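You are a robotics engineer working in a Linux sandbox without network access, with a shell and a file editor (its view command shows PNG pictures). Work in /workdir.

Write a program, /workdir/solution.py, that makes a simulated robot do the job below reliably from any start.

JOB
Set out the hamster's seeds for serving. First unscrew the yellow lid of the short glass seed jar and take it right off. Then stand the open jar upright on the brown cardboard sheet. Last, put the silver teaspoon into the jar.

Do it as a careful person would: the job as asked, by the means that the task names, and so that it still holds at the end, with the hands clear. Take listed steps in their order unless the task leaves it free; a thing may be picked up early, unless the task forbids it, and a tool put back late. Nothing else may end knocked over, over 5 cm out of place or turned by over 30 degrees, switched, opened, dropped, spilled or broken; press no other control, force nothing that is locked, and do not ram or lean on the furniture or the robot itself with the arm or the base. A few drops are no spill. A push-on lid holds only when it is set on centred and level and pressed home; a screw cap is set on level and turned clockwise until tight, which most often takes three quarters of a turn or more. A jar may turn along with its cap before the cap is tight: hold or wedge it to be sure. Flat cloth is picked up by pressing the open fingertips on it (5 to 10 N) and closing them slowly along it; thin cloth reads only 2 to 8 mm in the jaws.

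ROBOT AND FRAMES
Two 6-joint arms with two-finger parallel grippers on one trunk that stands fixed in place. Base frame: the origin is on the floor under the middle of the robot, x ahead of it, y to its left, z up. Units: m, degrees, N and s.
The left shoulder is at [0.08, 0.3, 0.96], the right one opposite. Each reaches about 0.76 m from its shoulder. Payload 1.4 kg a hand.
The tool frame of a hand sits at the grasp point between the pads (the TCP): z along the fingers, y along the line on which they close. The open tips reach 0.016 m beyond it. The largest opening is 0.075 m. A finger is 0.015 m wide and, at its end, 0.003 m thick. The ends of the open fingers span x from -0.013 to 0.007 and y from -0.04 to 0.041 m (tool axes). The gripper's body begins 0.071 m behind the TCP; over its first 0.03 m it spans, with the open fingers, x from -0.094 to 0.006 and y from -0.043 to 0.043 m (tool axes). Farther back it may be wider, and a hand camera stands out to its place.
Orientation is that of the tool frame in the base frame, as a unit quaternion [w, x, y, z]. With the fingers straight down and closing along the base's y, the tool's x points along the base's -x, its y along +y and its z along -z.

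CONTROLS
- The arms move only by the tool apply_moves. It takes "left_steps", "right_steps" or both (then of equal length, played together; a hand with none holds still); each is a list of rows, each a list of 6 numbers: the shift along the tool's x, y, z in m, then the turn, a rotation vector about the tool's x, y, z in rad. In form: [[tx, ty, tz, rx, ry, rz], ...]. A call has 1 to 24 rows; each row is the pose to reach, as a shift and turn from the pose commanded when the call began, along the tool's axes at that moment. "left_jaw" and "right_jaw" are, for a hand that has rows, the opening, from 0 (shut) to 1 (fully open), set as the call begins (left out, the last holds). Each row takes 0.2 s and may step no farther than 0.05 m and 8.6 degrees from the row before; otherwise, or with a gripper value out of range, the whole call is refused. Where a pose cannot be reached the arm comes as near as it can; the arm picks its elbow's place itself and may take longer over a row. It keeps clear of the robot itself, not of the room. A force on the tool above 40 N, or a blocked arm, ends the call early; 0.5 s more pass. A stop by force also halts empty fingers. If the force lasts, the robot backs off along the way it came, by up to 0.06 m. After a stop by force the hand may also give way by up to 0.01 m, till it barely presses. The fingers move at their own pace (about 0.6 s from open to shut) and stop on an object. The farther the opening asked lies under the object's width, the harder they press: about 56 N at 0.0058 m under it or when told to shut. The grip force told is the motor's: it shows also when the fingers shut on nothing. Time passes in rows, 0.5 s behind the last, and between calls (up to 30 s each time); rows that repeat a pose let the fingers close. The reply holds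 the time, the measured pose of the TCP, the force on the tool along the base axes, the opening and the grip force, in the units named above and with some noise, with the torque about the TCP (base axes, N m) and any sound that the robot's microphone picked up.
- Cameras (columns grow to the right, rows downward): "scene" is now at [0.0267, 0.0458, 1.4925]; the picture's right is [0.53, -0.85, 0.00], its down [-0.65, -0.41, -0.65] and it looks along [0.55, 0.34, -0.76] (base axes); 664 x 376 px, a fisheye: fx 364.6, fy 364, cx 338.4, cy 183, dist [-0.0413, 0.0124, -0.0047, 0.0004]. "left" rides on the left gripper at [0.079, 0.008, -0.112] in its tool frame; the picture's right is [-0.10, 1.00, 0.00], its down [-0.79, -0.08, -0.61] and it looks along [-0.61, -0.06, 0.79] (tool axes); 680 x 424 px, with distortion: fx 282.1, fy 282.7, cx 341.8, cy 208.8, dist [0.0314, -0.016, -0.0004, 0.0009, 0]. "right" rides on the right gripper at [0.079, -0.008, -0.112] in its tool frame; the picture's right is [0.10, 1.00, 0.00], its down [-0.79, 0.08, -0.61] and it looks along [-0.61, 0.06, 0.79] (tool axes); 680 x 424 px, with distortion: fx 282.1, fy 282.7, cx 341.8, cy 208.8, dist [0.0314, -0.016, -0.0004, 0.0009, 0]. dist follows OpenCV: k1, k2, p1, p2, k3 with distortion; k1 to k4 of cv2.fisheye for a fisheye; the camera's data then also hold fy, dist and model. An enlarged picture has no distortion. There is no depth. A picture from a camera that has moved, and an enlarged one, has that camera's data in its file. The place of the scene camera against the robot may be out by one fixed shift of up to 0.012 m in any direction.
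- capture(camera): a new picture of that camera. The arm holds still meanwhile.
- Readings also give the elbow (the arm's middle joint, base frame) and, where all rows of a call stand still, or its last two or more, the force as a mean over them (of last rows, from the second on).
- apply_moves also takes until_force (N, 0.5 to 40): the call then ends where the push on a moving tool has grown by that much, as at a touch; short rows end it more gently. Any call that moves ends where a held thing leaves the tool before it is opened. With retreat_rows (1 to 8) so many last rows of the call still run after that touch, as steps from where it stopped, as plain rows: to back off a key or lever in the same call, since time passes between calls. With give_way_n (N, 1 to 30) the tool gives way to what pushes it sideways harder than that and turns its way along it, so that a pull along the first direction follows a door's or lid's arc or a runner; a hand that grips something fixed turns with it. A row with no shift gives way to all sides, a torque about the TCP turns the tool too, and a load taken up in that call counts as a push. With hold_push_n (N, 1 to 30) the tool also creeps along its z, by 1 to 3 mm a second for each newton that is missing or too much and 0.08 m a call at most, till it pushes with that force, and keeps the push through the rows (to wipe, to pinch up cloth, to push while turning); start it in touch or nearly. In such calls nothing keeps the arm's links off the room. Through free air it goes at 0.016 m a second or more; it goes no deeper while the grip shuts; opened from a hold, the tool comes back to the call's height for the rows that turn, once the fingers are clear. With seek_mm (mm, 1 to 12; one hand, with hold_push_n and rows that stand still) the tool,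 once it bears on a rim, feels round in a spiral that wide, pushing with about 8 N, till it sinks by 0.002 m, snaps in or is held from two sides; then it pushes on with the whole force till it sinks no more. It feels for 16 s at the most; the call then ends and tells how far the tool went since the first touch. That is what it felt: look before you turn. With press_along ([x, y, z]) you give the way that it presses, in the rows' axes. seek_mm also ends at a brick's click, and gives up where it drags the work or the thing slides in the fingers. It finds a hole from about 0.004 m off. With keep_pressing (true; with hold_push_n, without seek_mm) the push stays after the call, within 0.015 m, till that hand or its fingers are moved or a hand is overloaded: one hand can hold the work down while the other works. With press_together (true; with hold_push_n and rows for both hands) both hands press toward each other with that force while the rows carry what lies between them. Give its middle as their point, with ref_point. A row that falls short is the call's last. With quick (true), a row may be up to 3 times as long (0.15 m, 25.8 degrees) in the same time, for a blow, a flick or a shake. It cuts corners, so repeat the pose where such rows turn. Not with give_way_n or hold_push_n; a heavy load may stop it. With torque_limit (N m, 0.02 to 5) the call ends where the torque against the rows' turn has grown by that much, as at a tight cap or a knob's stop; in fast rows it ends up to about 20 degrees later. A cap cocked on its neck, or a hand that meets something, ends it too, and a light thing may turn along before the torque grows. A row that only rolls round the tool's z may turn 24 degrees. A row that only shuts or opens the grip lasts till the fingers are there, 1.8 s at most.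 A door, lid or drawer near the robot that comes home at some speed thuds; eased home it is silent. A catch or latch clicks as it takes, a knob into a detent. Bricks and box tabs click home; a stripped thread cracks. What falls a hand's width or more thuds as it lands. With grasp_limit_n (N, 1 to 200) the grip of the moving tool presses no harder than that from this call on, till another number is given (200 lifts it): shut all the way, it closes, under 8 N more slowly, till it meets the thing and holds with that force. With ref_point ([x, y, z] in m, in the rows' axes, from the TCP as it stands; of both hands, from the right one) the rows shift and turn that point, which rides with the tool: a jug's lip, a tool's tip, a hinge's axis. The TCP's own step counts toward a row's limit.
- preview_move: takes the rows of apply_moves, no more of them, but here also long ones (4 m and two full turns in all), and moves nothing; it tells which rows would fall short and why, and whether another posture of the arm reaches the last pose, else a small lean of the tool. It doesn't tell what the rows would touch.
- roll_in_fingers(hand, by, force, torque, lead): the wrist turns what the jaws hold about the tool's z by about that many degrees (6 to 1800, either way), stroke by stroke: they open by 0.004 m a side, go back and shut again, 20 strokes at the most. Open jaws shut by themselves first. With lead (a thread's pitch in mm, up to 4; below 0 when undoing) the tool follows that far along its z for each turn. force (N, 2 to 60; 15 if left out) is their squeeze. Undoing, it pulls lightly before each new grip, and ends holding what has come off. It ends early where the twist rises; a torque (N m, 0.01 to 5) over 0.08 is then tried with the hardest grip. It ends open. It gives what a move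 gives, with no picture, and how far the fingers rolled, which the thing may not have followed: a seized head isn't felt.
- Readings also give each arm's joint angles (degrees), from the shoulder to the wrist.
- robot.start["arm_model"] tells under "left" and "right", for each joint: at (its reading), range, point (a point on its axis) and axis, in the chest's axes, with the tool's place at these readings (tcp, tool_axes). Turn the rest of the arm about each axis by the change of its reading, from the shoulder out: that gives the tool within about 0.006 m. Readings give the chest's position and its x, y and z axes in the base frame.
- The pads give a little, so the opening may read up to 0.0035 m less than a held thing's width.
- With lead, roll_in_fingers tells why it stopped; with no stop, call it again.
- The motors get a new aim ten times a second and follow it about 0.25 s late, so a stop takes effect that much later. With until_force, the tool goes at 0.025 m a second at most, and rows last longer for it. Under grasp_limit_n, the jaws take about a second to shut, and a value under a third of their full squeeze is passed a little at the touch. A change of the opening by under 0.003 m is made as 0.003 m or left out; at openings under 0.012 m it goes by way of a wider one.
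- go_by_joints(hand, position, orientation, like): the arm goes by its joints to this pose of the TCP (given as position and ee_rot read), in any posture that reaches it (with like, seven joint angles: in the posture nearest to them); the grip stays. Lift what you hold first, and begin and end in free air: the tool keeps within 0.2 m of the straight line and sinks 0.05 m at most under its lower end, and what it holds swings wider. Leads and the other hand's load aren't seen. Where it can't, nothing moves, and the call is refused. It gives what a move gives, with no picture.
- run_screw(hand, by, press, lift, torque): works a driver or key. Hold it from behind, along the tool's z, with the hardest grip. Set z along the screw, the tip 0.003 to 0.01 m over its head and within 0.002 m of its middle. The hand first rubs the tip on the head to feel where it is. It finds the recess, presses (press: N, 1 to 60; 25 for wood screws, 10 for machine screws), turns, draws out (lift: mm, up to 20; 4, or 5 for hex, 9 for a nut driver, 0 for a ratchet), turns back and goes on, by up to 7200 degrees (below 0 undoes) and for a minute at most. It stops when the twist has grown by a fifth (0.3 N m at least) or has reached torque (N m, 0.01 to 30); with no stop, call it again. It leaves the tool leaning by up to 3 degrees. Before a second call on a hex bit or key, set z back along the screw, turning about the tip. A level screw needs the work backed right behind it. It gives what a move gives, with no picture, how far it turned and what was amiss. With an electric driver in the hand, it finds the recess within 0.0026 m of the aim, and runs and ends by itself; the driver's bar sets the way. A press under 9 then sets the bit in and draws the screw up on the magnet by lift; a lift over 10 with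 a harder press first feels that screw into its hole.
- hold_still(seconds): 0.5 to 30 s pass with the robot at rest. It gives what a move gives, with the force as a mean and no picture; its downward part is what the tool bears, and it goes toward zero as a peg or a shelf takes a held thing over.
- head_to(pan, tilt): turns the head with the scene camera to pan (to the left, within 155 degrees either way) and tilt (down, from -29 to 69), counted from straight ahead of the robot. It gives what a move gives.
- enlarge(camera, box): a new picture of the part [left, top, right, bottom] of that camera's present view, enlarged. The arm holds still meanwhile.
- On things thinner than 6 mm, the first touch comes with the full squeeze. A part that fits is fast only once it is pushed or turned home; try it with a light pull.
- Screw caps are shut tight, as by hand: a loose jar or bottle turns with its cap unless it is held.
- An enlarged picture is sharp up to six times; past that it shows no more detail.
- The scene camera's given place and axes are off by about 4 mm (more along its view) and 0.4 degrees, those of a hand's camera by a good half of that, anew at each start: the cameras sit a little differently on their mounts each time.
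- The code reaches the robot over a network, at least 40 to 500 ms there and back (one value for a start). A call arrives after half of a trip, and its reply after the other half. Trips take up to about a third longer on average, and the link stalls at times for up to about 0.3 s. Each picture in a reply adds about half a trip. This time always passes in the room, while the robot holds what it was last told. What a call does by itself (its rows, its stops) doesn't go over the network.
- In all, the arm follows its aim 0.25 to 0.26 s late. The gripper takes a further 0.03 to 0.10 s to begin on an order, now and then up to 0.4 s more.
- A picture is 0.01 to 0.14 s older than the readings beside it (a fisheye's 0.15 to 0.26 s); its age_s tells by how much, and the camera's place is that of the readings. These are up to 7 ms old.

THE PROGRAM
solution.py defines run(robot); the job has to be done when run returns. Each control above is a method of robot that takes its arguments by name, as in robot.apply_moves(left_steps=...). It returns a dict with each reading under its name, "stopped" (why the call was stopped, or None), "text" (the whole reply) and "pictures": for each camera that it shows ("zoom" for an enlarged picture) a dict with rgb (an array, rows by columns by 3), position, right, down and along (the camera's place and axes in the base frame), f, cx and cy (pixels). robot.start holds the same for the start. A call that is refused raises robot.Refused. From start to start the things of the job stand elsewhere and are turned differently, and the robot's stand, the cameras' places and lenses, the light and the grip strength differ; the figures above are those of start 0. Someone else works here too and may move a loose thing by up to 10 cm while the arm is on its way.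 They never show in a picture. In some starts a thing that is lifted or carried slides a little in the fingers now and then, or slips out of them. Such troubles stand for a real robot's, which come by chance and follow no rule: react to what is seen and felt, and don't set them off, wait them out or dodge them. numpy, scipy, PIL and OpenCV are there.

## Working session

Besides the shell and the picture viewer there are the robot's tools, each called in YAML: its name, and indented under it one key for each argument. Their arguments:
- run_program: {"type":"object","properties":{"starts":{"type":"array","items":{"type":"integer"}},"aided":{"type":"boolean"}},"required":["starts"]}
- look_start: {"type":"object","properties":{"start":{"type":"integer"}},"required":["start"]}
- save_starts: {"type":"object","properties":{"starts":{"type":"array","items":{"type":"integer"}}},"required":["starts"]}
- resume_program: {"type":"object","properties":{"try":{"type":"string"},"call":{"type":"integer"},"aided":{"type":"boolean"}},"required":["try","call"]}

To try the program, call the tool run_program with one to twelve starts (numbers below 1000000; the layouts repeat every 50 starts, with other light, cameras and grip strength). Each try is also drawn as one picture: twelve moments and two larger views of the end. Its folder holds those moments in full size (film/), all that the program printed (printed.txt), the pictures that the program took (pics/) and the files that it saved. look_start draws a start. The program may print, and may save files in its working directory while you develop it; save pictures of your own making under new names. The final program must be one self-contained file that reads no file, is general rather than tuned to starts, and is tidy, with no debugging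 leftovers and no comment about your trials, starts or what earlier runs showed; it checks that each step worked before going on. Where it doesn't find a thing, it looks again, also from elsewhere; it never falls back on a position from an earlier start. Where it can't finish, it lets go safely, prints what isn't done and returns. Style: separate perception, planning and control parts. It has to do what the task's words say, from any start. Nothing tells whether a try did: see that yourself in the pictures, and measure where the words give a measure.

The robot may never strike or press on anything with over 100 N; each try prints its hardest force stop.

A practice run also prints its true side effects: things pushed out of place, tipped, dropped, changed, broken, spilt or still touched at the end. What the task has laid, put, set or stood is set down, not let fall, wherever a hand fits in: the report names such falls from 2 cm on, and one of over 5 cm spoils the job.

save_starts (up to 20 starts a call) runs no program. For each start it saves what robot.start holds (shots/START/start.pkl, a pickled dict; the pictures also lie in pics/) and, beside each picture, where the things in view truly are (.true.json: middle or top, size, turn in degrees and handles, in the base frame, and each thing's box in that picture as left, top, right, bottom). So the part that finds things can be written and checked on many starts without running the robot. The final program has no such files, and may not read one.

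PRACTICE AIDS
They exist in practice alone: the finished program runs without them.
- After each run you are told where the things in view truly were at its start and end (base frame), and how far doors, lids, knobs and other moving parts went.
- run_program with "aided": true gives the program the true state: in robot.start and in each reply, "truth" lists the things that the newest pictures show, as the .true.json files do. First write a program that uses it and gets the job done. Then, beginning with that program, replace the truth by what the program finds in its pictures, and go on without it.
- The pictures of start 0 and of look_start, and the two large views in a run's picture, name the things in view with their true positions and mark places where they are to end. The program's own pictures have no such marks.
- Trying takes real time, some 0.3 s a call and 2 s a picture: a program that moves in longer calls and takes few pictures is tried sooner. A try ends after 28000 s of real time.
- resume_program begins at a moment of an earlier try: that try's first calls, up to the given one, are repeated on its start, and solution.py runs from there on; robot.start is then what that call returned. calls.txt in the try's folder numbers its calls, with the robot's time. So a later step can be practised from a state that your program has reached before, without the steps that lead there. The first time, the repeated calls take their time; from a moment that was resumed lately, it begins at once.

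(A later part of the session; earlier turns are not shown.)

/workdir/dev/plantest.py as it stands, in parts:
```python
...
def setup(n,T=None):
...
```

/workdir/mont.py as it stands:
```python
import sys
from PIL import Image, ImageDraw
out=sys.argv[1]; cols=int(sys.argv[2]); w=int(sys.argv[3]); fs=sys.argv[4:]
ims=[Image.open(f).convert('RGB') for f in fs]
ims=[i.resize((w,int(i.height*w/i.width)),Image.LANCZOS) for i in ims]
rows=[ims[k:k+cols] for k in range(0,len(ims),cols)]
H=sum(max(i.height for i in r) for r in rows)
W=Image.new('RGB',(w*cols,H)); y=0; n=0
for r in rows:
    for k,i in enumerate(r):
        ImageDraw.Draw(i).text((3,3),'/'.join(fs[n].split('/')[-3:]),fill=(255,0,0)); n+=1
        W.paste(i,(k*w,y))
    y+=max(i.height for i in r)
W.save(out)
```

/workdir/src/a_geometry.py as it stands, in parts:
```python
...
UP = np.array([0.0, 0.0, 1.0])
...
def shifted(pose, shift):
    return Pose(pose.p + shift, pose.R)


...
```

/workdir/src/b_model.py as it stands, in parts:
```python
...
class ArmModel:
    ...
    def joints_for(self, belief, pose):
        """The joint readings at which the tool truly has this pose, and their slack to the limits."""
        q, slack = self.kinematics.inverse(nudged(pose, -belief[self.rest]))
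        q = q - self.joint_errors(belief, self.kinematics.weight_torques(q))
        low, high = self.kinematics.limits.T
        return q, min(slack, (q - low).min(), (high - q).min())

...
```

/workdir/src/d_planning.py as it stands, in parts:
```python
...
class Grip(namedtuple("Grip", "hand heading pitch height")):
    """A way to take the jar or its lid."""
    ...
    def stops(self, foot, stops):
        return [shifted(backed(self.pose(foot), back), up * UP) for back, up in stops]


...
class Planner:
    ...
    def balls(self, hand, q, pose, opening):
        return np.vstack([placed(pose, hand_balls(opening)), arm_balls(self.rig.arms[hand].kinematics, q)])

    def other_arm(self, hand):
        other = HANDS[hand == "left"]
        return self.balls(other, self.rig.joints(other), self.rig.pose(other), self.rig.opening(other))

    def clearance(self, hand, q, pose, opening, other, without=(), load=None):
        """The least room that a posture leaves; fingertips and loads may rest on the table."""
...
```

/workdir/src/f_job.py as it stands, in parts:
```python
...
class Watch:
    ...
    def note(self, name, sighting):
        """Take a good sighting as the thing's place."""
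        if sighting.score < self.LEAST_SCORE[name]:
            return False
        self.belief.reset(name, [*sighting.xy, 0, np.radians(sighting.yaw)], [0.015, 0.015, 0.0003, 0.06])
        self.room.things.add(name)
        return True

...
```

```bash
cd /workdir && cat src/f_job.py; cat dev/plantest.py dev/dbg.py dev/lib.py dev/lay.py
```

```text
# ======================================================================= keeping watch

class Watch:
    """Takes pictures and keeps the belief and the room up to date from them."""

    LEAST_SCORE = {"jar": 0.55, "lid": 0.55, "sheet": 0.5, "spoon": 0.55}

    def __init__(self, rig, room, travel):
        self.rig, self.room, self.belief, self.travel = rig, room, room.belief, travel
        self.edges = [EdgeOutline(1, 0.7), EdgeOutline(0, 0.45)]
        self.outlines = {"sheet": SheetOutline(), "jar": LidOutline()}
        self.wide = None

    @property
    def jar_is_open(self):
        return isinstance(self.outlines["jar"], CollarOutline)

    def box(self, points):
        """A square of the scene camera's picture that holds these points."""
        pixels, size = self.wide.camera(self.belief).project(points), np.array(self.wide.open.shape[::-1])
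        side = int(np.clip(np.ptp(pixels, axis=0).max(), 110, size.min()))
        corner = np.clip((pixels.min(0) + pixels.max(0) - side) / 2, 0, size - side).astype(int)
        return [*corner.tolist(), *(corner + side).tolist()]

    def close_up(self, point):
        return self.rig.scene_view(self.box(point[None]))

    def overview(self, ys=(-0.28, 0.4)):
        return self.rig.scene_view(self.box(box((0.3, 0.8), ys, (self.belief["table"][2],))))

    def views(self, first):
        """One view, then others from nearer by and from the hands, for something that is hard to find."""
        yield first
        yield self.overview((-0.4, 0.0))
        yield self.overview((0.1, 0.55))
        for hand, pitch in itertools.product(HANDS, (85, 60)):
            self.travel(hand, Pose(np.array([0.4, PARKED[hand].p[1] / 3, 0.98]), tool_axes(0, pitch)))
            view = self.rig.hand_view(hand)
            self.look(view)
            self.travel(hand, PARKED[hand])
            yield view

    def past(self, view, names):
        """The view, with those of the named things that stand on the table hiding what is behind them."""
        return view.behind(self.belief, [placed(self.belief.pose(name), part)
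                                         for name in self.room.things.intersection(names) for part in SHAPES[name]])

    def look(self, view):
        """Refine the belief from a view. Tells for each thing in it whether it is where it was believed to be."""
        outlines = [o for name, o in self.outlines.items() if name in self.room.things] + self.edges
        met = {}
        while outlines:
            guess, surprise, shares = fit_outlines(self.belief, view, outlines)
            missed = [o for o, share in shares.items() if share < o.least_share]
            if not missed and surprise < 6:
                self.belief.x, self.belief.P = guess.x, guess.P
                return {**met, **{o.name: True for o in shares}}
            missed = missed or list(shares)[:1]
            met.update({o.name: False for o in missed})
            outlines = [o for o in outlines if o not in missed]
        return met

    def note(self, name, sighting):
        """Take a good sighting as the thing's place."""
        if sighting.score < self.LEAST_SCORE[name]:
            return False
        self.belief.reset(name, [*sighting.xy, 0, np.radians(sighting.yaw)], [0.015, 0.015, 0.0003, 0.06])
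        self.room.things.add(name)
        return True

    def find_jar(self, view):
        sighting, outline = max((sight_shut_jar(view, self.belief), LidOutline()),
                                (sight_open_jar(view, self.belief), CollarOutline()), key=lambda pair: pair[0].score)
        if not self.note("jar", sighting):
            return False
        self.outlines["jar"] = outline
        return True

    def find_sheet(self, view):
        return self.note("sheet", sight_sheet(self.past(view, {"jar"}), self.belief))

    def find_spoon(self, view):
        if not self.note("spoon", sight_spoon(self.past(view, {"jar", "lid"}), self.belief)):
            return False
        spoon = self.belief.pose("spoon")
        closer = sight_spoon(self.past(self.close_up(spoon.p), {"jar", "lid"}), self.belief, spoon)
        if closer.score > 0.65:
            return self.note("spoon", closer)
        self.room.things.discard("spoon")
        return False

    def jar_is_on_sheet(self):
        offset = within(self.belief.pose("sheet"), self.belief.pose("jar").p)[:2]
        return bool((np.abs(offset) < SHEET_SIZE / 2 - JAR_RADIUS).all())

    def survey(self):
        """With both arms out of the way, find the table and all that is on it anew. Returns the main view."""
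        if self.wide is None:
            self.rig.call("head_to", pan=5, tilt=57)
            corner = sight_table(self.rig.scene_view(), self.belief)
            if corner is None:
                raise Trouble("the table is not to be seen")
            self.belief.reset("table", [*corner, USUAL_TABLE_HEIGHT, 0], [0.02, 0.02, 0.005, 0.03])
        self.wide = self.rig.scene_view()
        self.room.things.clear()
        main = self.overview()
        for name, find in (("jar", self.find_jar), ("sheet", self.find_sheet)):
            if not any(map(find, self.views(main))):
                raise Trouble(f"the {name} is not to be seen")
        if np.abs(within(self.belief.pose("sheet"), self.belief.pose("jar").p)[:2] / SHEET_SIZE).max() < 0.5:
            self.belief.x[self.belief.index["jar"][2]] = SHEET_THICKNESS
        self.look(main)
        self.look(self.close_up(self.belief.pose("jar").p + 0.06 * UP))
        if self.jar_is_open:
            self.note("lid", sight_lid(self.past(main, {"jar"}), self.belief))
        self.find_spoon(main)
        self.room.map_clutter(clutter_heights(self.past(self.wide, SHAPES), self.belief))
        return main

    def glance(self):
        """With the arms where they are, check whether the sheet or the spoon has been moved. Tells whether it has."""
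        view, moved = self.past(self.overview(), {"jar", "lid"}), False
        for name, sight in (("sheet", sight_sheet), ("spoon", sight_spoon)):
            if name in self.room.things:
                sighting, old = sight(view, self.belief), self.belief.pose(name)
                if sighting.score > self.LEAST_SCORE[name] + 0.1 and np.linalg.norm(sighting.xy - old.p[:2]) > 0.012:
                    moved = self.note(name, sighting)
        self.look(view)
        return moved


# ======================================================================= the job

class Job:
    """Surveys the table, does the next step that is still to do, and starts over until none is left."""

    ROUNDS = 16

    def __init__(self, robot):
        self.belief = Belief()
        self.belief.reset("scene", np.zeros(6), [0.006] * 3 + [0.005] * 3)
        self.belief.reset("table", [*WORK_AREA[0], USUAL_TABLE_HEIGHT, 0], np.zeros(4))
        self.rig, self.room = Rig(robot, self.belief), Room(self.belief)
        self.planner, self.watch = Planner(self.rig, self.room), Watch(self.rig, self.room, self.travel)
        self.engaged = set()  # hands whose fingers are around something
        self.spoon_served = False
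        self.undone = "nothing has been done"

    def run(self):
        for _ in range(self.ROUNDS):
            try:
                self.withdraw()
                step = self.next_step(self.watch.survey())
                if step is None:
                    print("Done: the open jar stands on the cardboard sheet with the teaspoon in it.")
                    return
                step()
            except Trouble as trouble:
                print(f"Starting over, as {trouble}.")
        try:
            self.withdraw()
        except Trouble as trouble:
            print(f"The hands could not be withdrawn, as {trouble}.")
        print(f"Not finished: {self.undone}.")

    def next_step(self, view):
        if not self.watch.jar_is_open:
            self.undone = "the jar is not open, not on the sheet, and the spoon is not in it"
            return self.open_jar
        if not self.watch.jar_is_on_sheet():
            self.undone = "the open jar is not on the sheet, and the spoon is not in it"
            return self.stand_jar_on_sheet
        self.undone = "the spoon is not in the jar"
        if self.spoon_served:
            return None
        if "spoon" not in self.room.things and not any(map(self.watch.find_spoon, self.watch.views(view))):
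            raise Trouble("the spoon is not to be seen")
        return self.serve_spoon

    # ---- general moves

    def travel(self, hand, goal):
        self.rig.play(hand, self.planner.route(hand, goal))

    def release(self, hand, opening=JAW_SPAN, back=0.075):
        """Open the jaws and draw the fingers back from what they held."""
        self.rig.loads.pop(hand, None)
        self.rig.set_jaw(hand, opening)
        pose = self.rig.pose(hand)
        self.engaged.discard(hand)
        self.rig.slide(hand, backed(pose, back), step=0.012)

    def lay_down(self, hand, pose, opening):
        """Lay what the hand holds on the table."""
        load = self.rig.loads[hand]
        self.travel(hand, shifted(pose, HOVER * UP))
        self.rig.lower(hand, pose)
        lying = chained(self.rig.pose(hand), load.pose)
        self.release(hand, opening, 0.05)
        self.watch.note(load.name, Sighting(lying.p[:2], heading_of(lying.R[:, 0]), 1.0))

    def withdraw(self):
        """Set down what is held, let go, and park both arms."""
        for hand in HANDS:
            load = self.rig.loads.get(hand)
            if load and load.name == "jar":
                jar = chained(self.rig.pose(hand), load.pose).p
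                self.rig.lower(hand, shifted(self.rig.pose(hand), self.room.spot(jar) - jar))
            elif load and load.name == "lid":
                self.lay_down(hand, self.planner.lid_place(hand), JAW_SPAN)
            elif load:
                self.lay_down(hand, self.planner.spoon_rest(hand), 0.04)
            if hand in self.engaged:
                self.release(hand)
        for hand in HANDS:
            if gap(self.rig.pose(hand), PARKED[hand])[0] > 0.03:
                self.travel(hand, PARKED[hand])

    def approach(self, grip, stops):
        """Bring the open fingers around the jar, checking at each stop by the hand's camera where it stands."""
        hand = grip.hand
        if self.rig.opening(hand) < JAW_SPAN - 0.002:
            self.rig.set_jaw(hand, JAW_SPAN)
        sightings = 0
        for i in range(len(stops)):
            stop = grip.stops(self.belief.pose("jar").p, stops)[i]
            (self.rig.slide if i else self.travel)(hand, stop)
            seen = self.watch.look(self.rig.hand_view(hand)).get("jar")
            sightings += bool(seen)
            if not seen and not self.watch.look(self.watch.close_up(self.belief.pose("jar").p + 0.06 * UP)).get("jar", seen is None):
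                raise Trouble("the jar is not where it was")
        if not sightings:
            raise Trouble(f"the {hand} hand's camera does not show the jar")
        foot = self.belief.pose("jar").p
        self.rig.settle(hand, grip.stops(foot, stops)[-1])
        self.engaged.add(hand)
        self.rig.slide(hand, grip.pose(foot), step=0.01)
        self.rig.settle(hand, grip.pose(foot), 0.002)

    # ---- carrying the jar

    def move_jar(self, target):
        """Carry the jar upright, just over the table, to the place that target() gives, and stand it there."""
        grip = self.planner.jar_grip(self.belief.pose("jar").p, target())
        if not grip:
            raise Trouble("no hand can carry the jar to its place")
        hand = grip.hand
        self.approach(grip, BODY_STOPS)
        self.rig.grasp(hand, "jar", (0.06, 0.07), 40.0)
        foot = self.belief.pose("jar").p
        self.rig.loads[hand] = Load("jar", relative(self.rig.pose(hand), Pose(foot, np.eye(3))), self.rig.opening(hand))
        self.room.things.discard("jar")
        self.watch.glance()
        for _ in range(3):
            way, grip = self.planner.carry(grip, foot, target())
            self.rig.settle(hand, way[0], 0.004)
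            self.rig.slide(hand, *way[1:], step=0.015)
            foot = target()
            if not self.watch.glance():
                break
        self.watch.look(self.rig.hand_view(hand))
        goal = grip.pose(target())
        self.rig.settle(hand, shifted(goal, 0.01 * UP), 0.004)
        if not self.rig.lower(hand, goal):
            raise Trouble("the jar did not come to stand")
        stands = chained(self.rig.pose(hand), self.rig.loads[hand].pose).p
        self.release(hand)
        self.watch.note("jar", Sighting(stands[:2], 0, 1.0))

    def stand_jar_on_sheet(self):
        def target():
            place = self.planner.place_on_sheet()
            if place is None:
                raise Trouble("something is in the way on the sheet")
            return place

        if self.planner.place_on_sheet() is None and "spoon" in self.room.things:
            self.move_spoon(lambda place: True)
        else:
            self.move_jar(target)

    # ---- opening the jar

    def open_jar(self):
        foot = self.belief.pose("jar").p
        plan = self.planner.opening(foot) if self.room.inland(foot) > 0.05 else None
        if not plan or plan.last - plan.first < 70:
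            spot, swing = self.planner.opening_spot(foot) or (None, 0)
            if swing > (plan.last - plan.first + 20 if plan else 0):
                return self.move_jar(lambda: spot)
        if not plan:
            return self.move_spoon(lambda place: self.room.inland(place.p) > 0.15)
        self.approach(plan.hold, HOLD_STOPS)
        self.rig.grasp("right", "jar", (0.06, 0.07))
        self.belief.loosen("jar", [0.003, 0.003, 0, 0])
        self.approach(plan.lid_grip, LID_STOPS)
        self.unscrew(plan)
        self.watch.glance()
        self.lay_down("left", self.planner.lid_place("left"), JAW_SPAN)
        self.release("right")

    def unscrew(self, plan):
        """Swing the lid round stroke by stroke, pulling lightly, until it can be lifted off."""
        foot = self.belief.pose("jar").p

        def arc(first, last, rise=0.0, base=0.0):
            count = int(abs(last - first) / 5) + 2
            return [shifted(plan.lid_grip._replace(heading=heading).pose(foot), (base + up) * UP) for heading, up
                    in zip(np.linspace(first, last, count)[1:], np.linspace(0, rise, count)[1:])]

        def spacing():
            return self.rig.pose("left").p[2] - self.rig.pose("right").p[2]

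        heading = plan.lid_grip.heading
        for _ in range(int(800 / (plan.last - plan.first)) + 1):
            way = arc(heading, plan.first)
            self.rig.slide("left", *way)
            self.rig.settle("left", way[-1], 0.002)
            self.rig.grasp("left", "lid", (0.049, 0.06))
            gripped, lid = spacing(), relative(self.rig.pose("left"), Pose(foot + LID_BOTTOM * UP, np.eye(3)))
            self.rig.slide("left", *arc(plan.first, plan.last, 0.01, self.rig.pose("left").p[2] - way[-1].p[2]))
            heading = plan.last
            self.rig.slide("left", shifted(self.rig.pose("left"), 0.018 * UP), step=0.006)
            if spacing() - gripped > 0.0075:
                self.rig.loads["left"] = Load("lid", lid, self.rig.opening("left"))
                self.rig.settle("left", arc(heading, heading, base=LID_LIFT)[-1], 0.005)
                self.rig.check_load("left")
                self.watch.outlines["jar"] = CollarOutline()
                return
            self.rig.slide("left", shifted(self.rig.pose("left"), -0.02 * UP), step=0.007)
            self.rig.set_jaw("left", 0.07)
        raise Trouble("the lid does not come off")

    # ---- the spoon

    def take_spoon(self, pinch):
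        hand, planned = pinch.hand, self.belief.pose("spoon")
        self.rig.set_jaw(hand, JAW_SPAN)
        self.travel(hand, pinch.lookout(planned))
        view = self.rig.hand_view(hand)
        self.watch.look(view)
        sighting = sight_spoon(self.watch.past(view, {"jar", "lid"}), self.belief, planned)
        if np.linalg.norm(sighting.xy - planned.p[:2]) > 0.03 or not self.watch.note("spoon", sighting):
            raise Trouble("the spoon is not where it was")
        goal = pinch.pose(self.belief.pose("spoon"))
        self.rig.set_jaw(hand, pinch.opening)
        self.rig.slide(hand, shifted(goal, HOVER * UP))
        self.rig.settle(hand, shifted(goal, HOVER * UP), 0.003)
        self.engaged.add(hand)
        self.rig.lower(hand, goal, 0.022)
        self.rig.grasp(hand, "spoon", (0.0015, 0.045 if pinch.along > 0.02 else 0.014))
        self.rig.loads[hand] = Load("spoon", pinch.held(), self.rig.opening(hand))
        self.room.things.discard("spoon")
        self.rig.slide(hand, shifted(self.rig.pose(hand), (HOVER + 0.012) * UP), step=0.008)

    def move_spoon(self, is_good):
        if "spoon" not in self.room.things:
            raise Trouble("there is no room to work")
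        pinch, place = self.planner.spoon_move(is_good)
        self.take_spoon(pinch)
        self.lay_down(pinch.hand, holding(place, pinch.held()), pinch.opening)

    def serve_spoon(self):
        insertions = {}
        pinch = self.planner.serving_pinch(self.belief.pose("spoon"), insertions)
        if not pinch:
            return self.move_spoon(lambda place: self.planner.serving_pinch(place, insertions))
        hand, frame = pinch.hand, self.watch.box(self.belief.pose("jar").p[None] + 0.13 * UP)
        empty = self.rig.scene_view(frame)
        self.take_spoon(pinch)
        insertion = self.aim_spoon(hand, insertions[pinch], frame, empty)
        foot, held = self.belief.pose("jar").p, self.rig.loads[hand].pose
        way = [holding(spoon_in_jar(insertion, foot, depth), held) for depth in (0, insertion.depth - 0.012, insertion.depth)]
        self.rig.slide(hand, way[0], step=0.008)
        self.rig.settle(hand, way[0], 0.003)
        self.rig.slide(hand, way[1], step=0.005)
        self.rig.lower(hand, way[2], 0.0)
        self.release(hand, 0.035, 0.06)
        self.travel(hand, PARKED[hand])
        self.spoon_served = handle_over_jar(self.rig.scene_view(frame), empty, self.belief) > 0.45

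    def aim_spoon(self, hand, insertion, frame, empty):
        """Hold the spoon's tip over the jar's mouth, measuring in the scene camera how it sits in the fingers."""
        pinched = self.rig.loads[hand].pose
        self.belief.reset("slip", np.zeros(6), [0.004, 0.001, 0.004, 0.03, 0.12, 0.03])

        def held(belief):
            about_tip = nudged(shifted(pinched, -FINGERTIP), belief["slip"])
            return Pose(FINGERTIP + belief["slip"][:3] + turn(belief["slip"][3:]) @ (pinched.p - FINGERTIP), about_tip.R)

        for attempt in range(5):
            if not self.planner.can_insert(hand, held(self.belief), insertion):
                insertion = self.planner.insertion(hand, held(self.belief)) or insertion
            hover = holding(spoon_in_jar(insertion, self.belief.pose("jar").p, -HOVER), held(self.belief))
            if gap(self.rig.pose(hand), hover)[0] > 0.04:
                self.travel(hand, hover)
            self.rig.settle(hand, hover, 0.003)
            view, tool = self.rig.scene_view(frame), self.rig.true_pose(hand)
            if self.watch.look(view).get("jar") is False:
                raise Trouble("the jar is not where it was")
            spoon = chained(tool(self.belief), held(self.belief))
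            pixel, score = sight_spoon_aloft(view, empty, self.belief, spoon, 0.03)
            if score < 0.4:
                raise Trouble("the spoon does not show over the jar")
            self.belief.require(lambda b: view.camera(b).project(placed(chained(tool(b), held(b)), BOWL)) - pixel,
                                ["slip", "scene", *self.rig.arms[hand].names], 3.0)
            self.rig.loads[hand] = self.rig.loads[hand]._replace(pose=held(self.belief))
            if gap(spoon, chained(tool(self.belief), held(self.belief)))[0] < 0.004:
                return insertion
            self.belief.loosen("slip", [0.002, 0, 0.002, 0, 0.03, 0])
        raise Trouble("the spoon does not keep still in the fingers")


def run(robot):
    Job(robot).run()
exec(open('/workdir/dev/lib.py').read()); import time; sys.path.insert(0,'/workdir/dev')
from lay import truth,start
class R_:
    Refused=KeyError
def setup(n,T=None):
    r=R_(); r.start=dict(start(n%30)); j=Job(r); b=j.belief; T=T or truth(n)
    d=np.array(T['water dish']['centre'][:2])
    b.reset('table',[*(d-.33),.75,0],np.zeros(4))
    for k,m in(('jar','seed jar'),('sheet','cardboard offcut'),('spoon','teaspoon')): j.watch.note(k,Sighting(T[m]['centre'][:2],T[m]['yaw'],1))
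    xs,ys=np.meshgrid(*(np.arange(a,c,.01) for a,c in WORK_AREA.T)); H=np.zeros(xs.shape)
    H[(xs>d[0]-.035)&(ys>d[1]+.055)]=.25; H[np.hypot(xs-d[0]-.01,ys-d[1])<.045]=.06; H[(abs(xs-d[0]-.015)<.065)&(abs(ys-d[1]+.11)<.04)]=.1
    j.room.map_clutter(H)
    for h in HANDS:
        K=j.rig.arms[h].kinematics; q=K.inverse(PARKED[h])[0]; a=np.zeros(7); a[K.real]=q; P=K.forward(q)
        r.start[h+'_joint angles']=a; r.start[h+'_position']=P.p; r.start[h+'_ee_rot']=np.roll(Rotation.from_matrix(P.R).as_quat(),1)
    j.rig.scene_place=np.array([.031,.007,1.482])
    return j
def check(n,T=None):
    j=setup(n,T); b=j.belief; p=j.planner; t0=time.time(); foot=b.pose('jar').p; out=f'{n} '
    plan=p.opening(foot) if j.room.inland(foot)>.05 else None
    if not plan or plan.last-plan.first<70:
        sp=p.opening_spot(foot)
        if not sp: print(out,'NO SPOT'); return
        g=p.jar_grip(foot,sp[0]); way,_=p.carry(g,foot,sp[0]); out+=f"fetch {g.hand[0]}{g.pitch} to {np.round(sp[0][:2]-b['table'][:2],3)} z{way[3].p[2]-.805:.3f} "
        foot=sp[0]; j.watch.note('jar',Sighting(foot[:2],0,1)); plan=p.opening(foot)
    out+=f"hold {plan.hold.heading} p{plan.lid_grip.pitch} {plan.first:.0f}..{plan.last:.0f} t{time.time()-t0:.0f} "; t0=time.time()
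    j.rig.loads['left']=Load('lid',relative(plan.lid_grip.pose(foot),Pose(foot+LID_BOTTOM*UP,np.eye(3))),.054)
    L=p.lid_place('left'); j.rig.loads.clear(); j.watch.note('lid',Sighting(L.p[:2],0,1)); out+=f"lid{np.round(L.p[:2]-foot[:2],2)} "
    e=p.place_on_sheet(); g=p.jar_grip(foot,e); way,l=p.carry(g,foot,e); out+=f"carry {g.hand[0]}{g.pitch} z{way[3].p[2]-.809:.3f} t{time.time()-t0:.0f} "; t0=time.time()
    j.watch.note('jar',Sighting(e[:2],0,1)); b.x[b.index['jar'][2]]=.004
    kn={}; pi=p.serving_pinch(b.pose('spoon'),kn)
    if not pi:
        pm,place=p.spoon_move(lambda s:p.serving_pinch(s,kn)); pi=p.serving_pinch(place,kn); out+=f"MOVE {tuple(pm)} {np.round(place.p[:2],2)} "
    print(out+f"{pi.hand[0]}{pi.pitch}{'b' if pi.backward else 'f'} cost{kn[pi].cost:.0f} t{time.time()-t0:.0f}",flush=True)
if __name__=='__main__':
    for n in map(int,sys.argv[1:]):
        try: check(n)
        except Trouble as e: print(n,'TROUBLE',e)

# ---- development hooks
import pickle as _pk
np.set_printoptions(precision=4, suppress=True, linewidth=200)
_LOG=open('log.txt','w'); _N=[0]
def log(*a): print(*a,file=_LOG,flush=True)
def draw(view,b,outs,tag=''):
    im=np.clip(view.rgb*220,0,255).astype(np.uint8); cam=view.camera(b)
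    e=cv2.morphologyEx((view.open<.5).astype(np.uint8),cv2.MORPH_GRADIENT,np.ones((2,2),np.uint8))>0; im[e]=(0,160,0)
    for o in outs:
        if o.curves((cam.p-o.pose(b).p)@o.pose(b).R):
            for u in o.trace(b,cam)[1]: cv2.circle(im,tuple(int(round(v)) for v in np.clip(u,-9,2000)),1,(255,0,0),-1)
    cv2.imwrite(f'v{_N[0]:03d}_{tag}.jpg',im[...,::-1])
_call=Rig.call
_STD=('time_s','left_','right_','chest','head pan')
def _logged(self,name,**k):
    r=_call(self,name,**k); _N[0]+=1
    h='left' if ('left_steps' in k or k.get('hand')=='left') else 'right'
    o={a:(len(v) if a.endswith('steps') else v) for a,v in k.items()}
    if 'left_position' in r:
        extra=[l[:150] for l in r['text'].split('\n') if not l.startswith(_STD) and 'joints allow' not in l]
        tr=' '.join(f"{t['name'][-3:]}{np.round(np.array(t['centre'])*1000).astype(int)}y{t['yaw']:.0f}t{t['tilt']}" for t in r.get('truth',[]) if t['name'] in _WATCH and 'yaw' in t)
        o=' '.join(f"{a.replace('_steps','').replace('grasp_limit_n','gl')}={v if not isinstance(v,float) else round(v,2)}" for a,v in o.items())
        P=self.pose(h)
        log(f"  #{_N[0]} {r['time_s']}s {name.replace('apply_moves','')} {o} p{np.round(P.p*1000,1)} h{heading_of(np.cross(P.R[:,1],UP)):.0f} F{np.round(r[h+'_contact_force']).astype(int)} Tz{r[h+'_torque'][2]} w{r[h+'_grip_width']*1000:.1f}/{r[h+'_finger_force']:.0f}",tr,r['stopped'] or '',extra or '')
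    return r
_WATCH=['seed jar','seed jar lid']
Rig.call=_logged
import glob, pickle, json, sys
for f in sorted(glob.glob('/workdir/src/[a-f]_*.py')): exec(compile(open(f).read(),f,'exec'))
np.set_printoptions(precision=4, suppress=True, linewidth=200)
def pic(path):
    d=json.load(open(path.replace('.png','.json'))); d['rgb']=cv2.imread(path)[...,::-1].copy(); return d
def plain(p): return View(p,lambda b,t:t,[])
def hit(cam,u,z):
    d=cam.R@np.r_[(np.array(u)-cam.lens.centre)/cam.lens.focal,1]; return cam.p+d*(z-cam.p[2])/d[2]
import pickle, json, glob, numpy as np
def truth(n):
    T={}
    for f in sorted(glob.glob(f'/workdir/shots/{n}/pics/*.true.json')):
        d=json.load(open(f))
        for t in (d if isinstance(d,list) else d.get('things',d.get('truth',[]))): T.setdefault(t['name'],t)
    return T
def start(n): return pickle.load(open(f'/workdir/shots/{n}/start.pkl','rb'))
```

```bash
cd /workdir && cat > /tmp/o1.py <<'E'
exec(open('/workdir/dev/plantest.py').read().split("if __name__")[0])
j=setup(12); b=j.belief; p=j.planner; print(b['table'])
foot=np.array([.463,-.09,.75]); j.watch.note('jar',Sighting(foot[:2],0,1))
for hh in range(0,101,8):
    h=Grip('right',hh,6,.026); K=j.rig.arms['right']
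    print(hh,[round(K.joints_for(b,x)[1]) for x in [h.pose(foot),*h.stops(foot,HOLD_STOPS)]],[round(p.clearance('right',K.joints_for(b,x)[0],x,.075,p.other_arm('right'),{'jar'}),3) for x in [h.pose(foot),*h.stops(foot,HOLD_STOPS)]])
hold=Grip('right',68,6,.026).pose(foot); holder=p.balls('right',j.rig.arms['right'].joints_for(b,hold)[0],hold,.066)
for pitch in (30,):
  for hd in range(-150,60,10):
    pose=Grip('left',hd,pitch,LID_GRIP_HEIGHT).pose(foot); K=j.rig.arms['left']
    q,s=K.joints_for(b,pose); B=p.balls('left',q,pose,.075)
    D=np.linalg.norm(B[:,None,:3]-holder[:,:3],axis=2)-B[:,None,3]-holder[:,3]; i,k=np.unravel_index(D.argmin(),D.shape)
    print(pitch,hd,np.round(q),round(s),round(K.joints_for(b,shifted(pose,LID_LIFT*UP))[1]),round(p.clearance('left',q,pose,.075,p.other_arm('left'),{'jar'}),3),round(D.min(),3),i,k,len(B))
E
python3 /tmp/o1.py; sed -n 1,200p dev/e4.py | grep -n -i -E "swing|hold|heading|pitch" | head -30
```

```text
[ 0.37 -0.15  0.75  0.  ]
0 [-9, 11, -18, -15] [np.float64(0.01), np.float64(0.066), np.float64(-0.035), np.float64(-0.018)]
8 [-13, 5, -28, -22] [np.float64(0.008), np.float64(0.068), np.float64(-0.038), np.float64(-0.021)]
16 [-16, 1, -35, -27] [np.float64(0.005), np.float64(0.074), np.float64(-0.04), np.float64(-0.02)]
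24 [-17, -2, -39, -30] [np.float64(-0.001), np.float64(0.083), np.float64(0.025), np.float64(-0.014)]
32 [-17, -1, -39, -30] [np.float64(-0.008), np.float64(0.093), np.float64(0.034), np.float64(-0.004)]
40 [-16, 1, -34, -27] [np.float64(-0.001), np.float64(0.101), np.float64(-0.013), np.float64(0.01)]
48 [-13, 6, -27, -21] [np.float64(0.011), np.float64(0.084), np.float64(0.009), np.float64(0.03)]
56 [-8, 12, -17, -14] [np.float64(0.022), np.float64(0.1), np.float64(0.036), np.float64(0.03)]
64 [-2, 22, -4, -4] [np.float64(0.025), np.float64(0.123), np.float64(0.04), np.float64(0.03)]
72 [6, 13, 13, 9] [np.float64(0.025), np.float64(0.133), np.float64(0.042), np.float64(0.031)]
80 [16, 6, 6, 9] [np.float64(0.025), np.float64(0.139), np.float64(0.042), np.float64(0.034)]
88 [8, 3, 3, 4] [np.float64(0.025), np.float64(0.142), np.float64(0.044), np.float64(0.039)]
96 [4, -32, -32, -19] [np.float64(0.025), np.float64(0.135), np.float64(0.043), np.float64(0.037)]
30 -150 [  33.   83.   13.  121.   39. -136.] -941 -989 0.056 0.017 35 22 70
30 -140 [  32.   82.   13.  112.   34. -123.] -689 -741 0.059 0.017 35 22 70
30 -130 [  31.   81.   13.   99.   31. -107.] -399 -454 0.067 0.02 35 22 70
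30 -120 [ 31.  80.  13.  83.  30. -88.] -86 -142 0.067 0.025 35 22 70
30 -110 [ 31.  60.  53.  46.  32. -68.] 30 26 0.064 0.028 16 42 70
30 -100 [ 32.  51.  73.  21.  36. -51.] 34 34 0.058 0.023 15 42 70
30 -90 [ 33.  45.  86.   4.  43. -37.] 41 41 0.056 0.019 15 42 70
30 -80 [ 35.  41.  94.  -9.  52. -27.] 50 50 0.057 0.017 15 42 70
30 -70 [ 37.  39. 100. -17.  62. -18.] 60 60 0.06 0.017 15 42 70
30 -60 [ 40.  37. 104. -22.  72. -11.] 66 70 0.067 0.018 15 48 70
30 -50 [ 42.  37. 106. -25.  83.  -4.] 63 71 0.067 0.018 13 5 70
30 -40 [ 45.  36. 106. -25.  95.   3.] 63 71 0.068 0.015 23 6 70
30 -30 [ 48.  37. 105. -23. 106.   9.] 65 72 0.071 0.006 25 6 70
30 -20 [ 51.  39. 101. -18. 116.  16.] 62 62 0.075 -0.001 25 6 70
30 -10 [ 53.  41.  96. -10. 126.  25.] 52 52 0.077 -0.004 31 6 70
30 0 [ 55.  44.  88.   1. 135.  35.] 43 43 0.078 -0.004 25 5 70
30 10 [ 56.  49.  76.  17. 142.  48.] 36 36 0.077 -0.011 25 5 70
30 20 [ 57.  58.  58.  41. 148.  65.] 30 30 0.075 -0.004 25 5 70
30 30 [ 57.  80.  13.  80. 150.  84.] -27 -83 0.071 -0.005 32 5 70
30 40 [ 57.  81.  13.  96. 150. 104.] -341 -396 0.073 -0.003 31 4 70
30 50 [ 56.  82.  13. 110. 146. 121.] -637 -690 0.078 -0.008 0 2 70
18:    hd=heading_of(jar(0)-rig.arms['right'].kinematics.base); R=tool_axes(hd,35)
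31:    hd=68; R=tool_axes(hd,6); hold=lambda:Pose(jar(.026)-.004*level(hd),R)
32:    rig.slide('right',shifted(backed(hold(),.08),.11*UP),step=.03); look(rig.hand_view('right'),'r_high','right')
34:        rig.slide('right',shifted(hold(),-d*level(hd))); look(rig.hand_view('right'),'r_stand','right')
35:    rig.settle('right',shifted(hold(),-.05*level(hd))); rig.slide('right',hold(),step=.01); rig.settle('right',hold()); look(rig.hand_view('right'),'r_at','right')
```

```bash
cd /workdir && sed -n 28,80p dev/e4.py; ls runs/008_start12 runs/008_start12/film; ls runs/008_start12/pics | head -60
```

```text
    rig.slide('right',shifted(G,-.002*UP),step=.004); rig.slide('right',shifted(G,-.004*UP),step=.002)
    rig.set_jaw('right',.075); P=rig.pose('right'); b.reset('jar',[*(P.p+.003*level(30))[:2],0],[.01,.01,.0003])
    rig.slide('right',backed(P,.07)); look(rig.hand_view('right'),'r_left','right'); scene('moved')
    hd=68; R=tool_axes(hd,6); hold=lambda:Pose(jar(.026)-.004*level(hd),R)
    rig.slide('right',shifted(backed(hold(),.08),.11*UP),step=.03); look(rig.hand_view('right'),'r_high','right')
    for d in(.08,.05):
        rig.slide('right',shifted(hold(),-d*level(hd))); look(rig.hand_view('right'),'r_stand','right')
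    rig.settle('right',shifted(hold(),-.05*level(hd))); rig.slide('right',hold(),step=.01); rig.settle('right',hold()); look(rig.hand_view('right'),'r_at','right')
    rig.set_jaw('right',0,200); b.loosen('jar',[.003,.003,0]); scene('held',w=80)
    top=lambda hd,h=.099:Pose(jar(h)-.003*level(hd),tool_axes(hd,30))
    rig.slide('left',Pose(jar(.17)-.2*level(-45),tool_axes(-45,55)),step=.03); look(rig.hand_view('left'),'l_over','left')
    for d in(.085,.05):
        rig.slide('left',backed(top(-70),d)); look(rig.hand_view('left'),'l_stand','left')
    rig.slide('left',top(-70),step=.01); rig.settle('left',top(-70)); look(rig.hand_view('left'),'l_at','left')
    arc=lambda a,c,h=.099:[top(x,h) for x in np.linspace(a,c,int(abs(a-c)/6)+2)[1:]]
    A,B=-115,-10
    rig.slide('left',*arc(-70,A))
    for i in range(6):
        rig.settle('left',top(A),.002)
        rig.set_jaw('left',0,200); z0=rig.pose('left').p[2]-b['table'][2]
        rig.slide('left',*[top(a,z0+h) for a,h in zip(np.linspace(A,B,18)[1:],np.linspace(0,.010,18)[1:])])
        P=rig.pose('left'); log('rise in stroke',P.p[2]-b['table'][2]-z0)
        rig.slide('left',shifted(P,.015*UP),step=.005); rise=rig.pose('left').p[2]-P.p[2]; log('RISE',rise)
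        if rise>.004: break
        rig.slide('left',top(B),step=.005)
        rig.set_jaw('left',.07); rig.slide('left',*arc(B,A))
    rig.slide('left',shifted(rig.pose('left'),.025*UP),step=.005); rig.hand_view('left')
    L=Pose(np.array([.40,.0,.75+.017]),tool_axes(-40,44))
    rig.slide('left',Pose(at(L.p,.89),tool_axes(-40,35)),shifted(L,.03*UP)); rig.hand_view('left')
    for k in range(7): rig.slide('left',shifted(L,(.012-.004*k)*UP),step=.004)
    rig.set_jaw('left',.075); rig.slide('left',shifted(rig.pose('left'),.05*UP)); rig.hand_view('left')
    rig.set_jaw('right',.075); P=rig.pose('right'); rig.slide('right',shifted(P,-.07*level(68)),step=.01); rig.hand_view('right')
    rig.slide('right',shifted(rig.pose('right'),.13*UP),Pose(np.array([.35,-.33,.95]),tool_axes(0,80)),step=.03)
    scene('open'); 
    hd=-60; R=tool_axes(hd,40)
    tj=[t for t in rig.state['truth'] if t['name']=='seed jar'][0]['centre']; b.reset('jar',[tj[0]-.003,tj[1]-.002,0],[.001,.001,.0003])
    rig.slide('left',backed(Pose(grip().p+[0,0,.06],tool_axes(hd,55)),.14),step=.03); rig.hand_view('left')
    for d in(.085,.05):
        rig.slide('left',backed(grip(),d)); rig.hand_view('left')
    rig.slide('left',grip(),step=.01); rig.settle('left',grip()); rig.hand_view('left')
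    rig.set_jaw('left',0,40); P=rig.pose('left')
    G=Pose(at(b['sheet'],P.p[2]+.004),tool_axes(-5,40))
    rig.slide('left',shifted(P,.035*UP),step=.005); rig.settle('left',shifted(P,.035*UP),.003)
    rig.slide('left',shifted(G,.03*UP),step=.015); rig.hand_view('left')
    for k in range(5): rig.slide('left',shifted(G,(.012-.005*k)*UP),step=.004)
    rig.set_jaw('left',.075); P=rig.pose('left'); b.reset('jar',[*(P.p+.003*level(-5))[:2],0],[.01,.01,.0003])
    rig.slide('left',backed(P,.07)); rig.hand_view('left')
    # spoon
    _WATCH[:]=['seed jar','teaspoon']
    sp=np.array(T['teaspoon']['centre'])+[-.003,-.002,0]; yaw=T['teaspoon']['yaw']
    G=Pose(at(sp,.75+.017)-.045*level(yaw),tool_axes(yaw+180,62))
    rig.slide('left',shifted(rig.pose('left'),.1*UP),shifted(G,.14*UP),step=.03,jaw=.04); rig.hand_view('left')
    rig.slide('left',shifted(G,.06*UP)); look(rig.hand_view('left'),'sp')
runs/008_start12:
calls.txt
film
film.png
log.txt
pics
printed.txt
solution.py
v003_wide.jpg
v004_all.jpg
v005_jar.jpg
v007_r_over.jpg
v009_r_stand.jpg
v011_r_stand.jpg
v016_r_at.jpg
v027_r_left.jpg
v028_moved.jpg
v030_r_high.jpg
v032_r_stand.jpg
v034_r_stand.jpg
v042_r_at.jpg
v044_held.jpg
v046_l_over.jpg
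v048_l_stand.jpg
v050_l_stand.jpg
v056_l_at.jpg
v101_open.jpg
v132_sp.jpg
v144_spoon.jpg
v149_over.jpg
v152_over.jpg
v163_in.jpg
v165_loose.jpg
v167_loose.jpg
v170_end.jpg

runs/008_start12/film:
00_0s.png
01_14s.png
02_25s.png
03_43s.png
04_61s.png
05_80s.png
06_94s.png
07_117s.png
08_141s.png
09_164s.png
10_184s.png
11_220s.png
000_left.json
000_left.png
000_right.json
000_right.png
000_scene.json
000_scene.png
003_scene.json
003_scene.png
004_zoom.json
004_zoom.png
005_zoom.json
005_zoom.png
007_right.json
007_right.png
010_right.json
010_right.png
012_right.json
012_right.png
018_right.json
018_right.png
031_right.json
031_right.png
032_zoom.json
032_zoom.png
035_right.json
035_right.png
037_right.json
037_right.png
039_right.json
039_right.png
049_right.json
049_right.png
051_zoom.json
051_zoom.png
053_left.json
053_left.png
056_left.json
056_left.png
058_left.json
058_left.png
065_left.json
065_left.png
102_left.json
102_left.png
104_left.json
104_left.png
116_left.json
116_left.png
119_right.json
119_right.png
122_zoom.json
122_zoom.png
124_left.json
124_left.png
126_left.json
126_left.png
128_left.json
128_left.png
135_left.json
135_left.png
```

```bash
cd /workdir && cut -c1-190 runs/008_start12/log.txt | sed -n 55,105p; python3 mont.py /tmp/m.png 2 640 runs/008_start12/film/05_80s.png runs/008_start12/film/06_94s.png runs/008_start12/pics/051_zoom.png runs/008_start12/pics/065_left.png
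```

```text
  #55 57.2s  left=2 p[463.4 -86.3 845.6] h-70 F[ 0  0 -2] Tz0.02 w74.9/0 jar[467 -87 799]y-91t0 lid[467 -87 844]y-91t0  
look l_at 2.2 [0.85, None, None] jar [ 0.4648 -0.0893] [1.6 1.1 1.1]
  #57 59.8s  left=9 p[469.  -88.7 856.2] h-115 F[ 3 -1  1] Tz0.01 w74.9/0 jar[467 -87 799]y-91t0 lid[467 -87 844]y-91t0  
  #58 60.9s  left=3 p[463.8 -85.9 838.2] h-115 F[ 8 -4  0] Tz-0.06 w74.9/0 jar[467 -87 799]y-91t0 lid[467 -87 844]y-91t0  
  #59 61.9s  left=2 p[465.4 -86.6 847.7] h-115 F[ 2 -1 -1] Tz0.0 w74.9/0 jar[467 -87 799]y-91t0 lid[467 -87 844]y-91t0  
  #60 63.5s  left=2 left_jaw=0.0 gl=200 p[466.7 -86.5 846.9] h-115 F[-7  2  0] Tz0.08 w54.1/57 jar[466 -87 799]y-91t0 lid[466 -87 844]y-91t0  
  #61 68.9s  left=24 p[460.5 -83.7 844.9] h-41 F[ 4 -3 -1] Tz-0.12 w54.1/57 jar[460 -81 799]y-89t1 lid[460 -80 845]y-15t1  
  #62 71.7s  left=11 p[458.6 -84.9 848.6] h-10 F[-2  9 -1] Tz-0.57 w54.1/57 jar[458 -83 803]y-88t2 lid[458 -82 849]y14t2  
rise in stroke 0.0017758124125316632
  #63 73.2s  left=5 p[458.3 -83.3 851.1] h-10 F[ 2  4 -7] Tz-0.39 w54.1/57 jar[457 -81 805]y-88t1 lid[457 -80 851]y15t1  
RISE 0.002505377739579928
  #64 74.4s  left=3 p[460.4 -84.8 853. ] h-9 F[1 2 0] Tz-0.16 w54.1/57 jar[461 -83 807]y-89t3 lid[460 -82 853]y16t3  
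  #65 75.8s  left=2 left_jaw=0.93 gl=200.0 p[460.8 -88.1 858.2] h-9 F[ 0  0 -1] Tz-0.01 w70.2/0 jar[465 -85 800]y-91t2 lid[465 -84 846]y14t2  
  #66 80.4s  left=20 p[469.3 -92.1 860.3] h-115 F[ 8 -4  0] Tz0.02 w70.2/0 jar[465 -85 800]y-91t2 lid[466 -84 846]y14t2  
  #67 81.6s  left=3 p[466.3 -85.9 846.4] h-115 F[-6  2 -1] Tz0.04 w70.2/0 jar[465 -85 800]y-91t2 lid[466 -84 846]y14t2  
  #68 83.3s  left=2 left_jaw=0.0 gl=200 p[466.2 -85.7 846. ] h-115 F[-3  0  0] Tz0.01 w53.8/57 jar[466 -86 800]y-92t2 lid[466 -84 846]y14t2  
  #69 88.7s  left=24 p[462.1 -82.1 845.3] h-40 F[ 4 -2 -3] Tz-0.12 w53.8/57 jar[461 -80 801]y-90t3 lid[460 -77 848]y89t3  
  #70 91.5s  left=11 p[460.9 -83.9 848.9] h-11 F[ 0  3 -2] Tz-0.15 w53.8/57 jar[460 -82 805]y-89t3 lid[457 -80 852]y119t3  
rise in stroke 0.0029161111124017536
  #71 93.1s  left=5 p[460.4 -82.4 850.4] h-10 F[ 2  1 -6] Tz-0.15 w53.8/57 jar[458 -80 805]y-89t2 lid[457 -79 853]y120t2  
RISE 0.0014966195230240453
  #72 94.2s  left=3 p[461.2 -83.5 851.6] h-10 F[2 1 1] Tz-0.13 w53.8/57 jar[461 -81 808]y-89t4 lid[458 -80 855]y120t4  
  #73 95.4s  left=2 left_jaw=0.93 gl=200.0 p[461.9 -87.9 857.7] h-9 F[-2  4  0] Tz-0.03 w69.9/0 jar[464 -84 800]y-91t2 lid[464 -83 847]y118t2  
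  #74 100.0s  left=20 p[468.4 -89.5 860.3] h-115 F[-5  2  0] Tz0.05 w69.9/0 jar[465 -84 800]y-91t2 lid[465 -83 847]y118t2  
  #75 101.1s  left=3 p[465.5 -84.9 843.4] h-115 F[-5  2  0] Tz0.03 w69.9/0 jar[465 -84 800]y-92t2 lid[465 -83 847]y118t2  
  #76 102.1s  left=2 p[465.7 -86.5 841.9] h-115 F[ 0  0 -1] Tz0.0 w69.9/0 jar[465 -84 800]y-92t2 lid[465 -83 847]y118t2  
  #77 103.0s  left=2 p[464.8 -85.5 840.7] h-115 F[ 6 -4 -1] Tz0.01 w69.9/0 jar[465 -84 800]y-92t2 lid[465 -83 847]y118t2  
  #78 104.0s  left=2 p[465.  -85.3 846.8] h-115 F[ 6 -2 -1] Tz0.03 w69.9/0 jar[465 -84 800]y-92t2 lid[465 -83 847]y118t2  
  #79 105.2s  left=2 left_jaw=0.0 gl=200 p[464.4 -85.8 847. ] h-115 F[0 1 0] Tz-0.01 w53.8/57 jar[465 -84 800]y-92t2 lid[465 -83 847]y118t1  
  #80 110.5s  left=24 p[463.2 -83.9 852.9] h-41 F[ 1  0 -2] Tz-0.06 w53.8/57 jar[462 -81 800]y-91t2 lid[461 -80 857]y-167t4  
  #81 113.3s  left=11 p[464.3 -87.8 862.2] h-10 F[-2  5  0] Tz-0.07 w53.8/57 jar[462 -81 800]y-91t2 lid[461 -84 867]y-136t5  
rise in stroke 0.015196009595135007
  #82 114.9s  left=5 p[464.  -86.5 871.1] h-10 F[ 0  1 -3] Tz-0.05 w53.8/57 jar[462 -81 800]y-91t2 lid[461 -84 875]y-136t5  
RISE 0.008898145645583222
  #83 116.8s  left=7 p[463.5 -87.1 894.9] h-10 F[ 0  0 -3] Tz-0.02 w53.8/57 jar[462 -81 800]y-91t2 lid[460 -84 899]y-136t5  
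  #85 119.9s  left=12 p[398.2  -2.  800.7] h-40 F[-4  3  3] Tz0.01 w53.8/57 jar[463 -81 800]y-91t2 lid[395   1 804]y-166t10  
  #87 122.0s  left=7 p[401.3   0.3 778.7] h-40 F[ 2 -1  1] Tz0.02 w53.8/57 jar[463 -81 800]y-91t2 lid[398   4 782]y-166t10  
  #88 122.9s  left=2 p[401.3   0.2 774.3] h-40 F[0 1 1] Tz0.01 w53.8/57 jar[463 -81 800]y-91t2 lid[399   5 778]y-166t10  
  #89 123.9s  left=2 p[401.5  -0.3 771.3] h-40 F[0 0 2] Tz0.02 w53.8/56 jar[463 -81 800]y-91t2 lid[399   4 775]y-166t10  
  #90 125.0s  left=3 p[401.1  -0.9 767.5] h-40 F[0 0 2] Tz-0.03 w53.8/57 jar[463 -81 800]y-91t2 lid[399   3 771]y-166t10  
  #91 126.2s  left=3 p[401.7  -1.4 764.8] h-40 F[-3  3  2] Tz-0.05 w53.8/57 jar[463 -81 800]y-91t2 lid[400   4 768]y-166t10  
  #92 127.4s  left=3 p[402.5  -0.7 762.9] h-40 F[-5  4  6] Tz-0.03 w53.8/57 jar[463 -81 800]y-91t2 lid[400   4 767]y-166t10  
  #93 128.9s  left=4 p[401.6  -1.4 762.1] h-40 F[-5  6 14] Tz-0.28 w53.8/57 jar[463 -81 800]y-91t2 lid[400   4 766]y-166t9  
  #94 130.5s  left=2 left_jaw=1.0 gl=200.0 p[403.2  -0.5 763.7] h-40 F[-1  0  1] Tz0.03 w74.9/0 jar[463 -81 800]y-91t2 lid[403   4 757]y-169t0  
  #95 131.9s  left=4 p[402.5  -0.8 801.4] h-40 F[ 0  1 -2] Tz0.0 w74.9/0 jar[463 -82 800]y-91t2 lid[403   4 757]y-169t0  
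  #97 133.1s  right=2 right_jaw=1.0 gl=200.0 p[459.3 -92.4 772.2] h68 F[ 0 -1 -2] Tz0.03 w74.9/0 jar[462 -83 799]y-92t0 lid[403   4 757]y-169t0  
  #98 135.3s  right=8 p[ 431.5 -157.9  769.9] h68 F[ 1  1 -3] Tz-0.04 w74.9/0 jar[462 -83 799]y-92t0 lid[403   4 757]y-169t0  
  #100 140.6s  right=23 p[ 352.2 -331.6  950.6] h0 F[-3  2 -1] Tz-0.02 w74.9/0 jar[462 -83 799]y-92t0 lid[403   4 757]y-169t0  
look open 0.4 [0.05, None, 0.77] jar [ 0.4648 -0.0893] None
  #102 142.7s  left=7 p[417.4 -14.  975. ] h-60 F[-5  3 -2] Tz0.02 w74.9/0 jar[462 -83 799]y-92t0 lid[403   4 757]y-169t0  
  #104 144.8s  left=7 p[421.2 -26.8 854.2] h-61 F[-1  0  2] Tz0.0 w74.9/0 jar[462 -83 799]y-92t0 lid[403   4 757]y-169t0  
```

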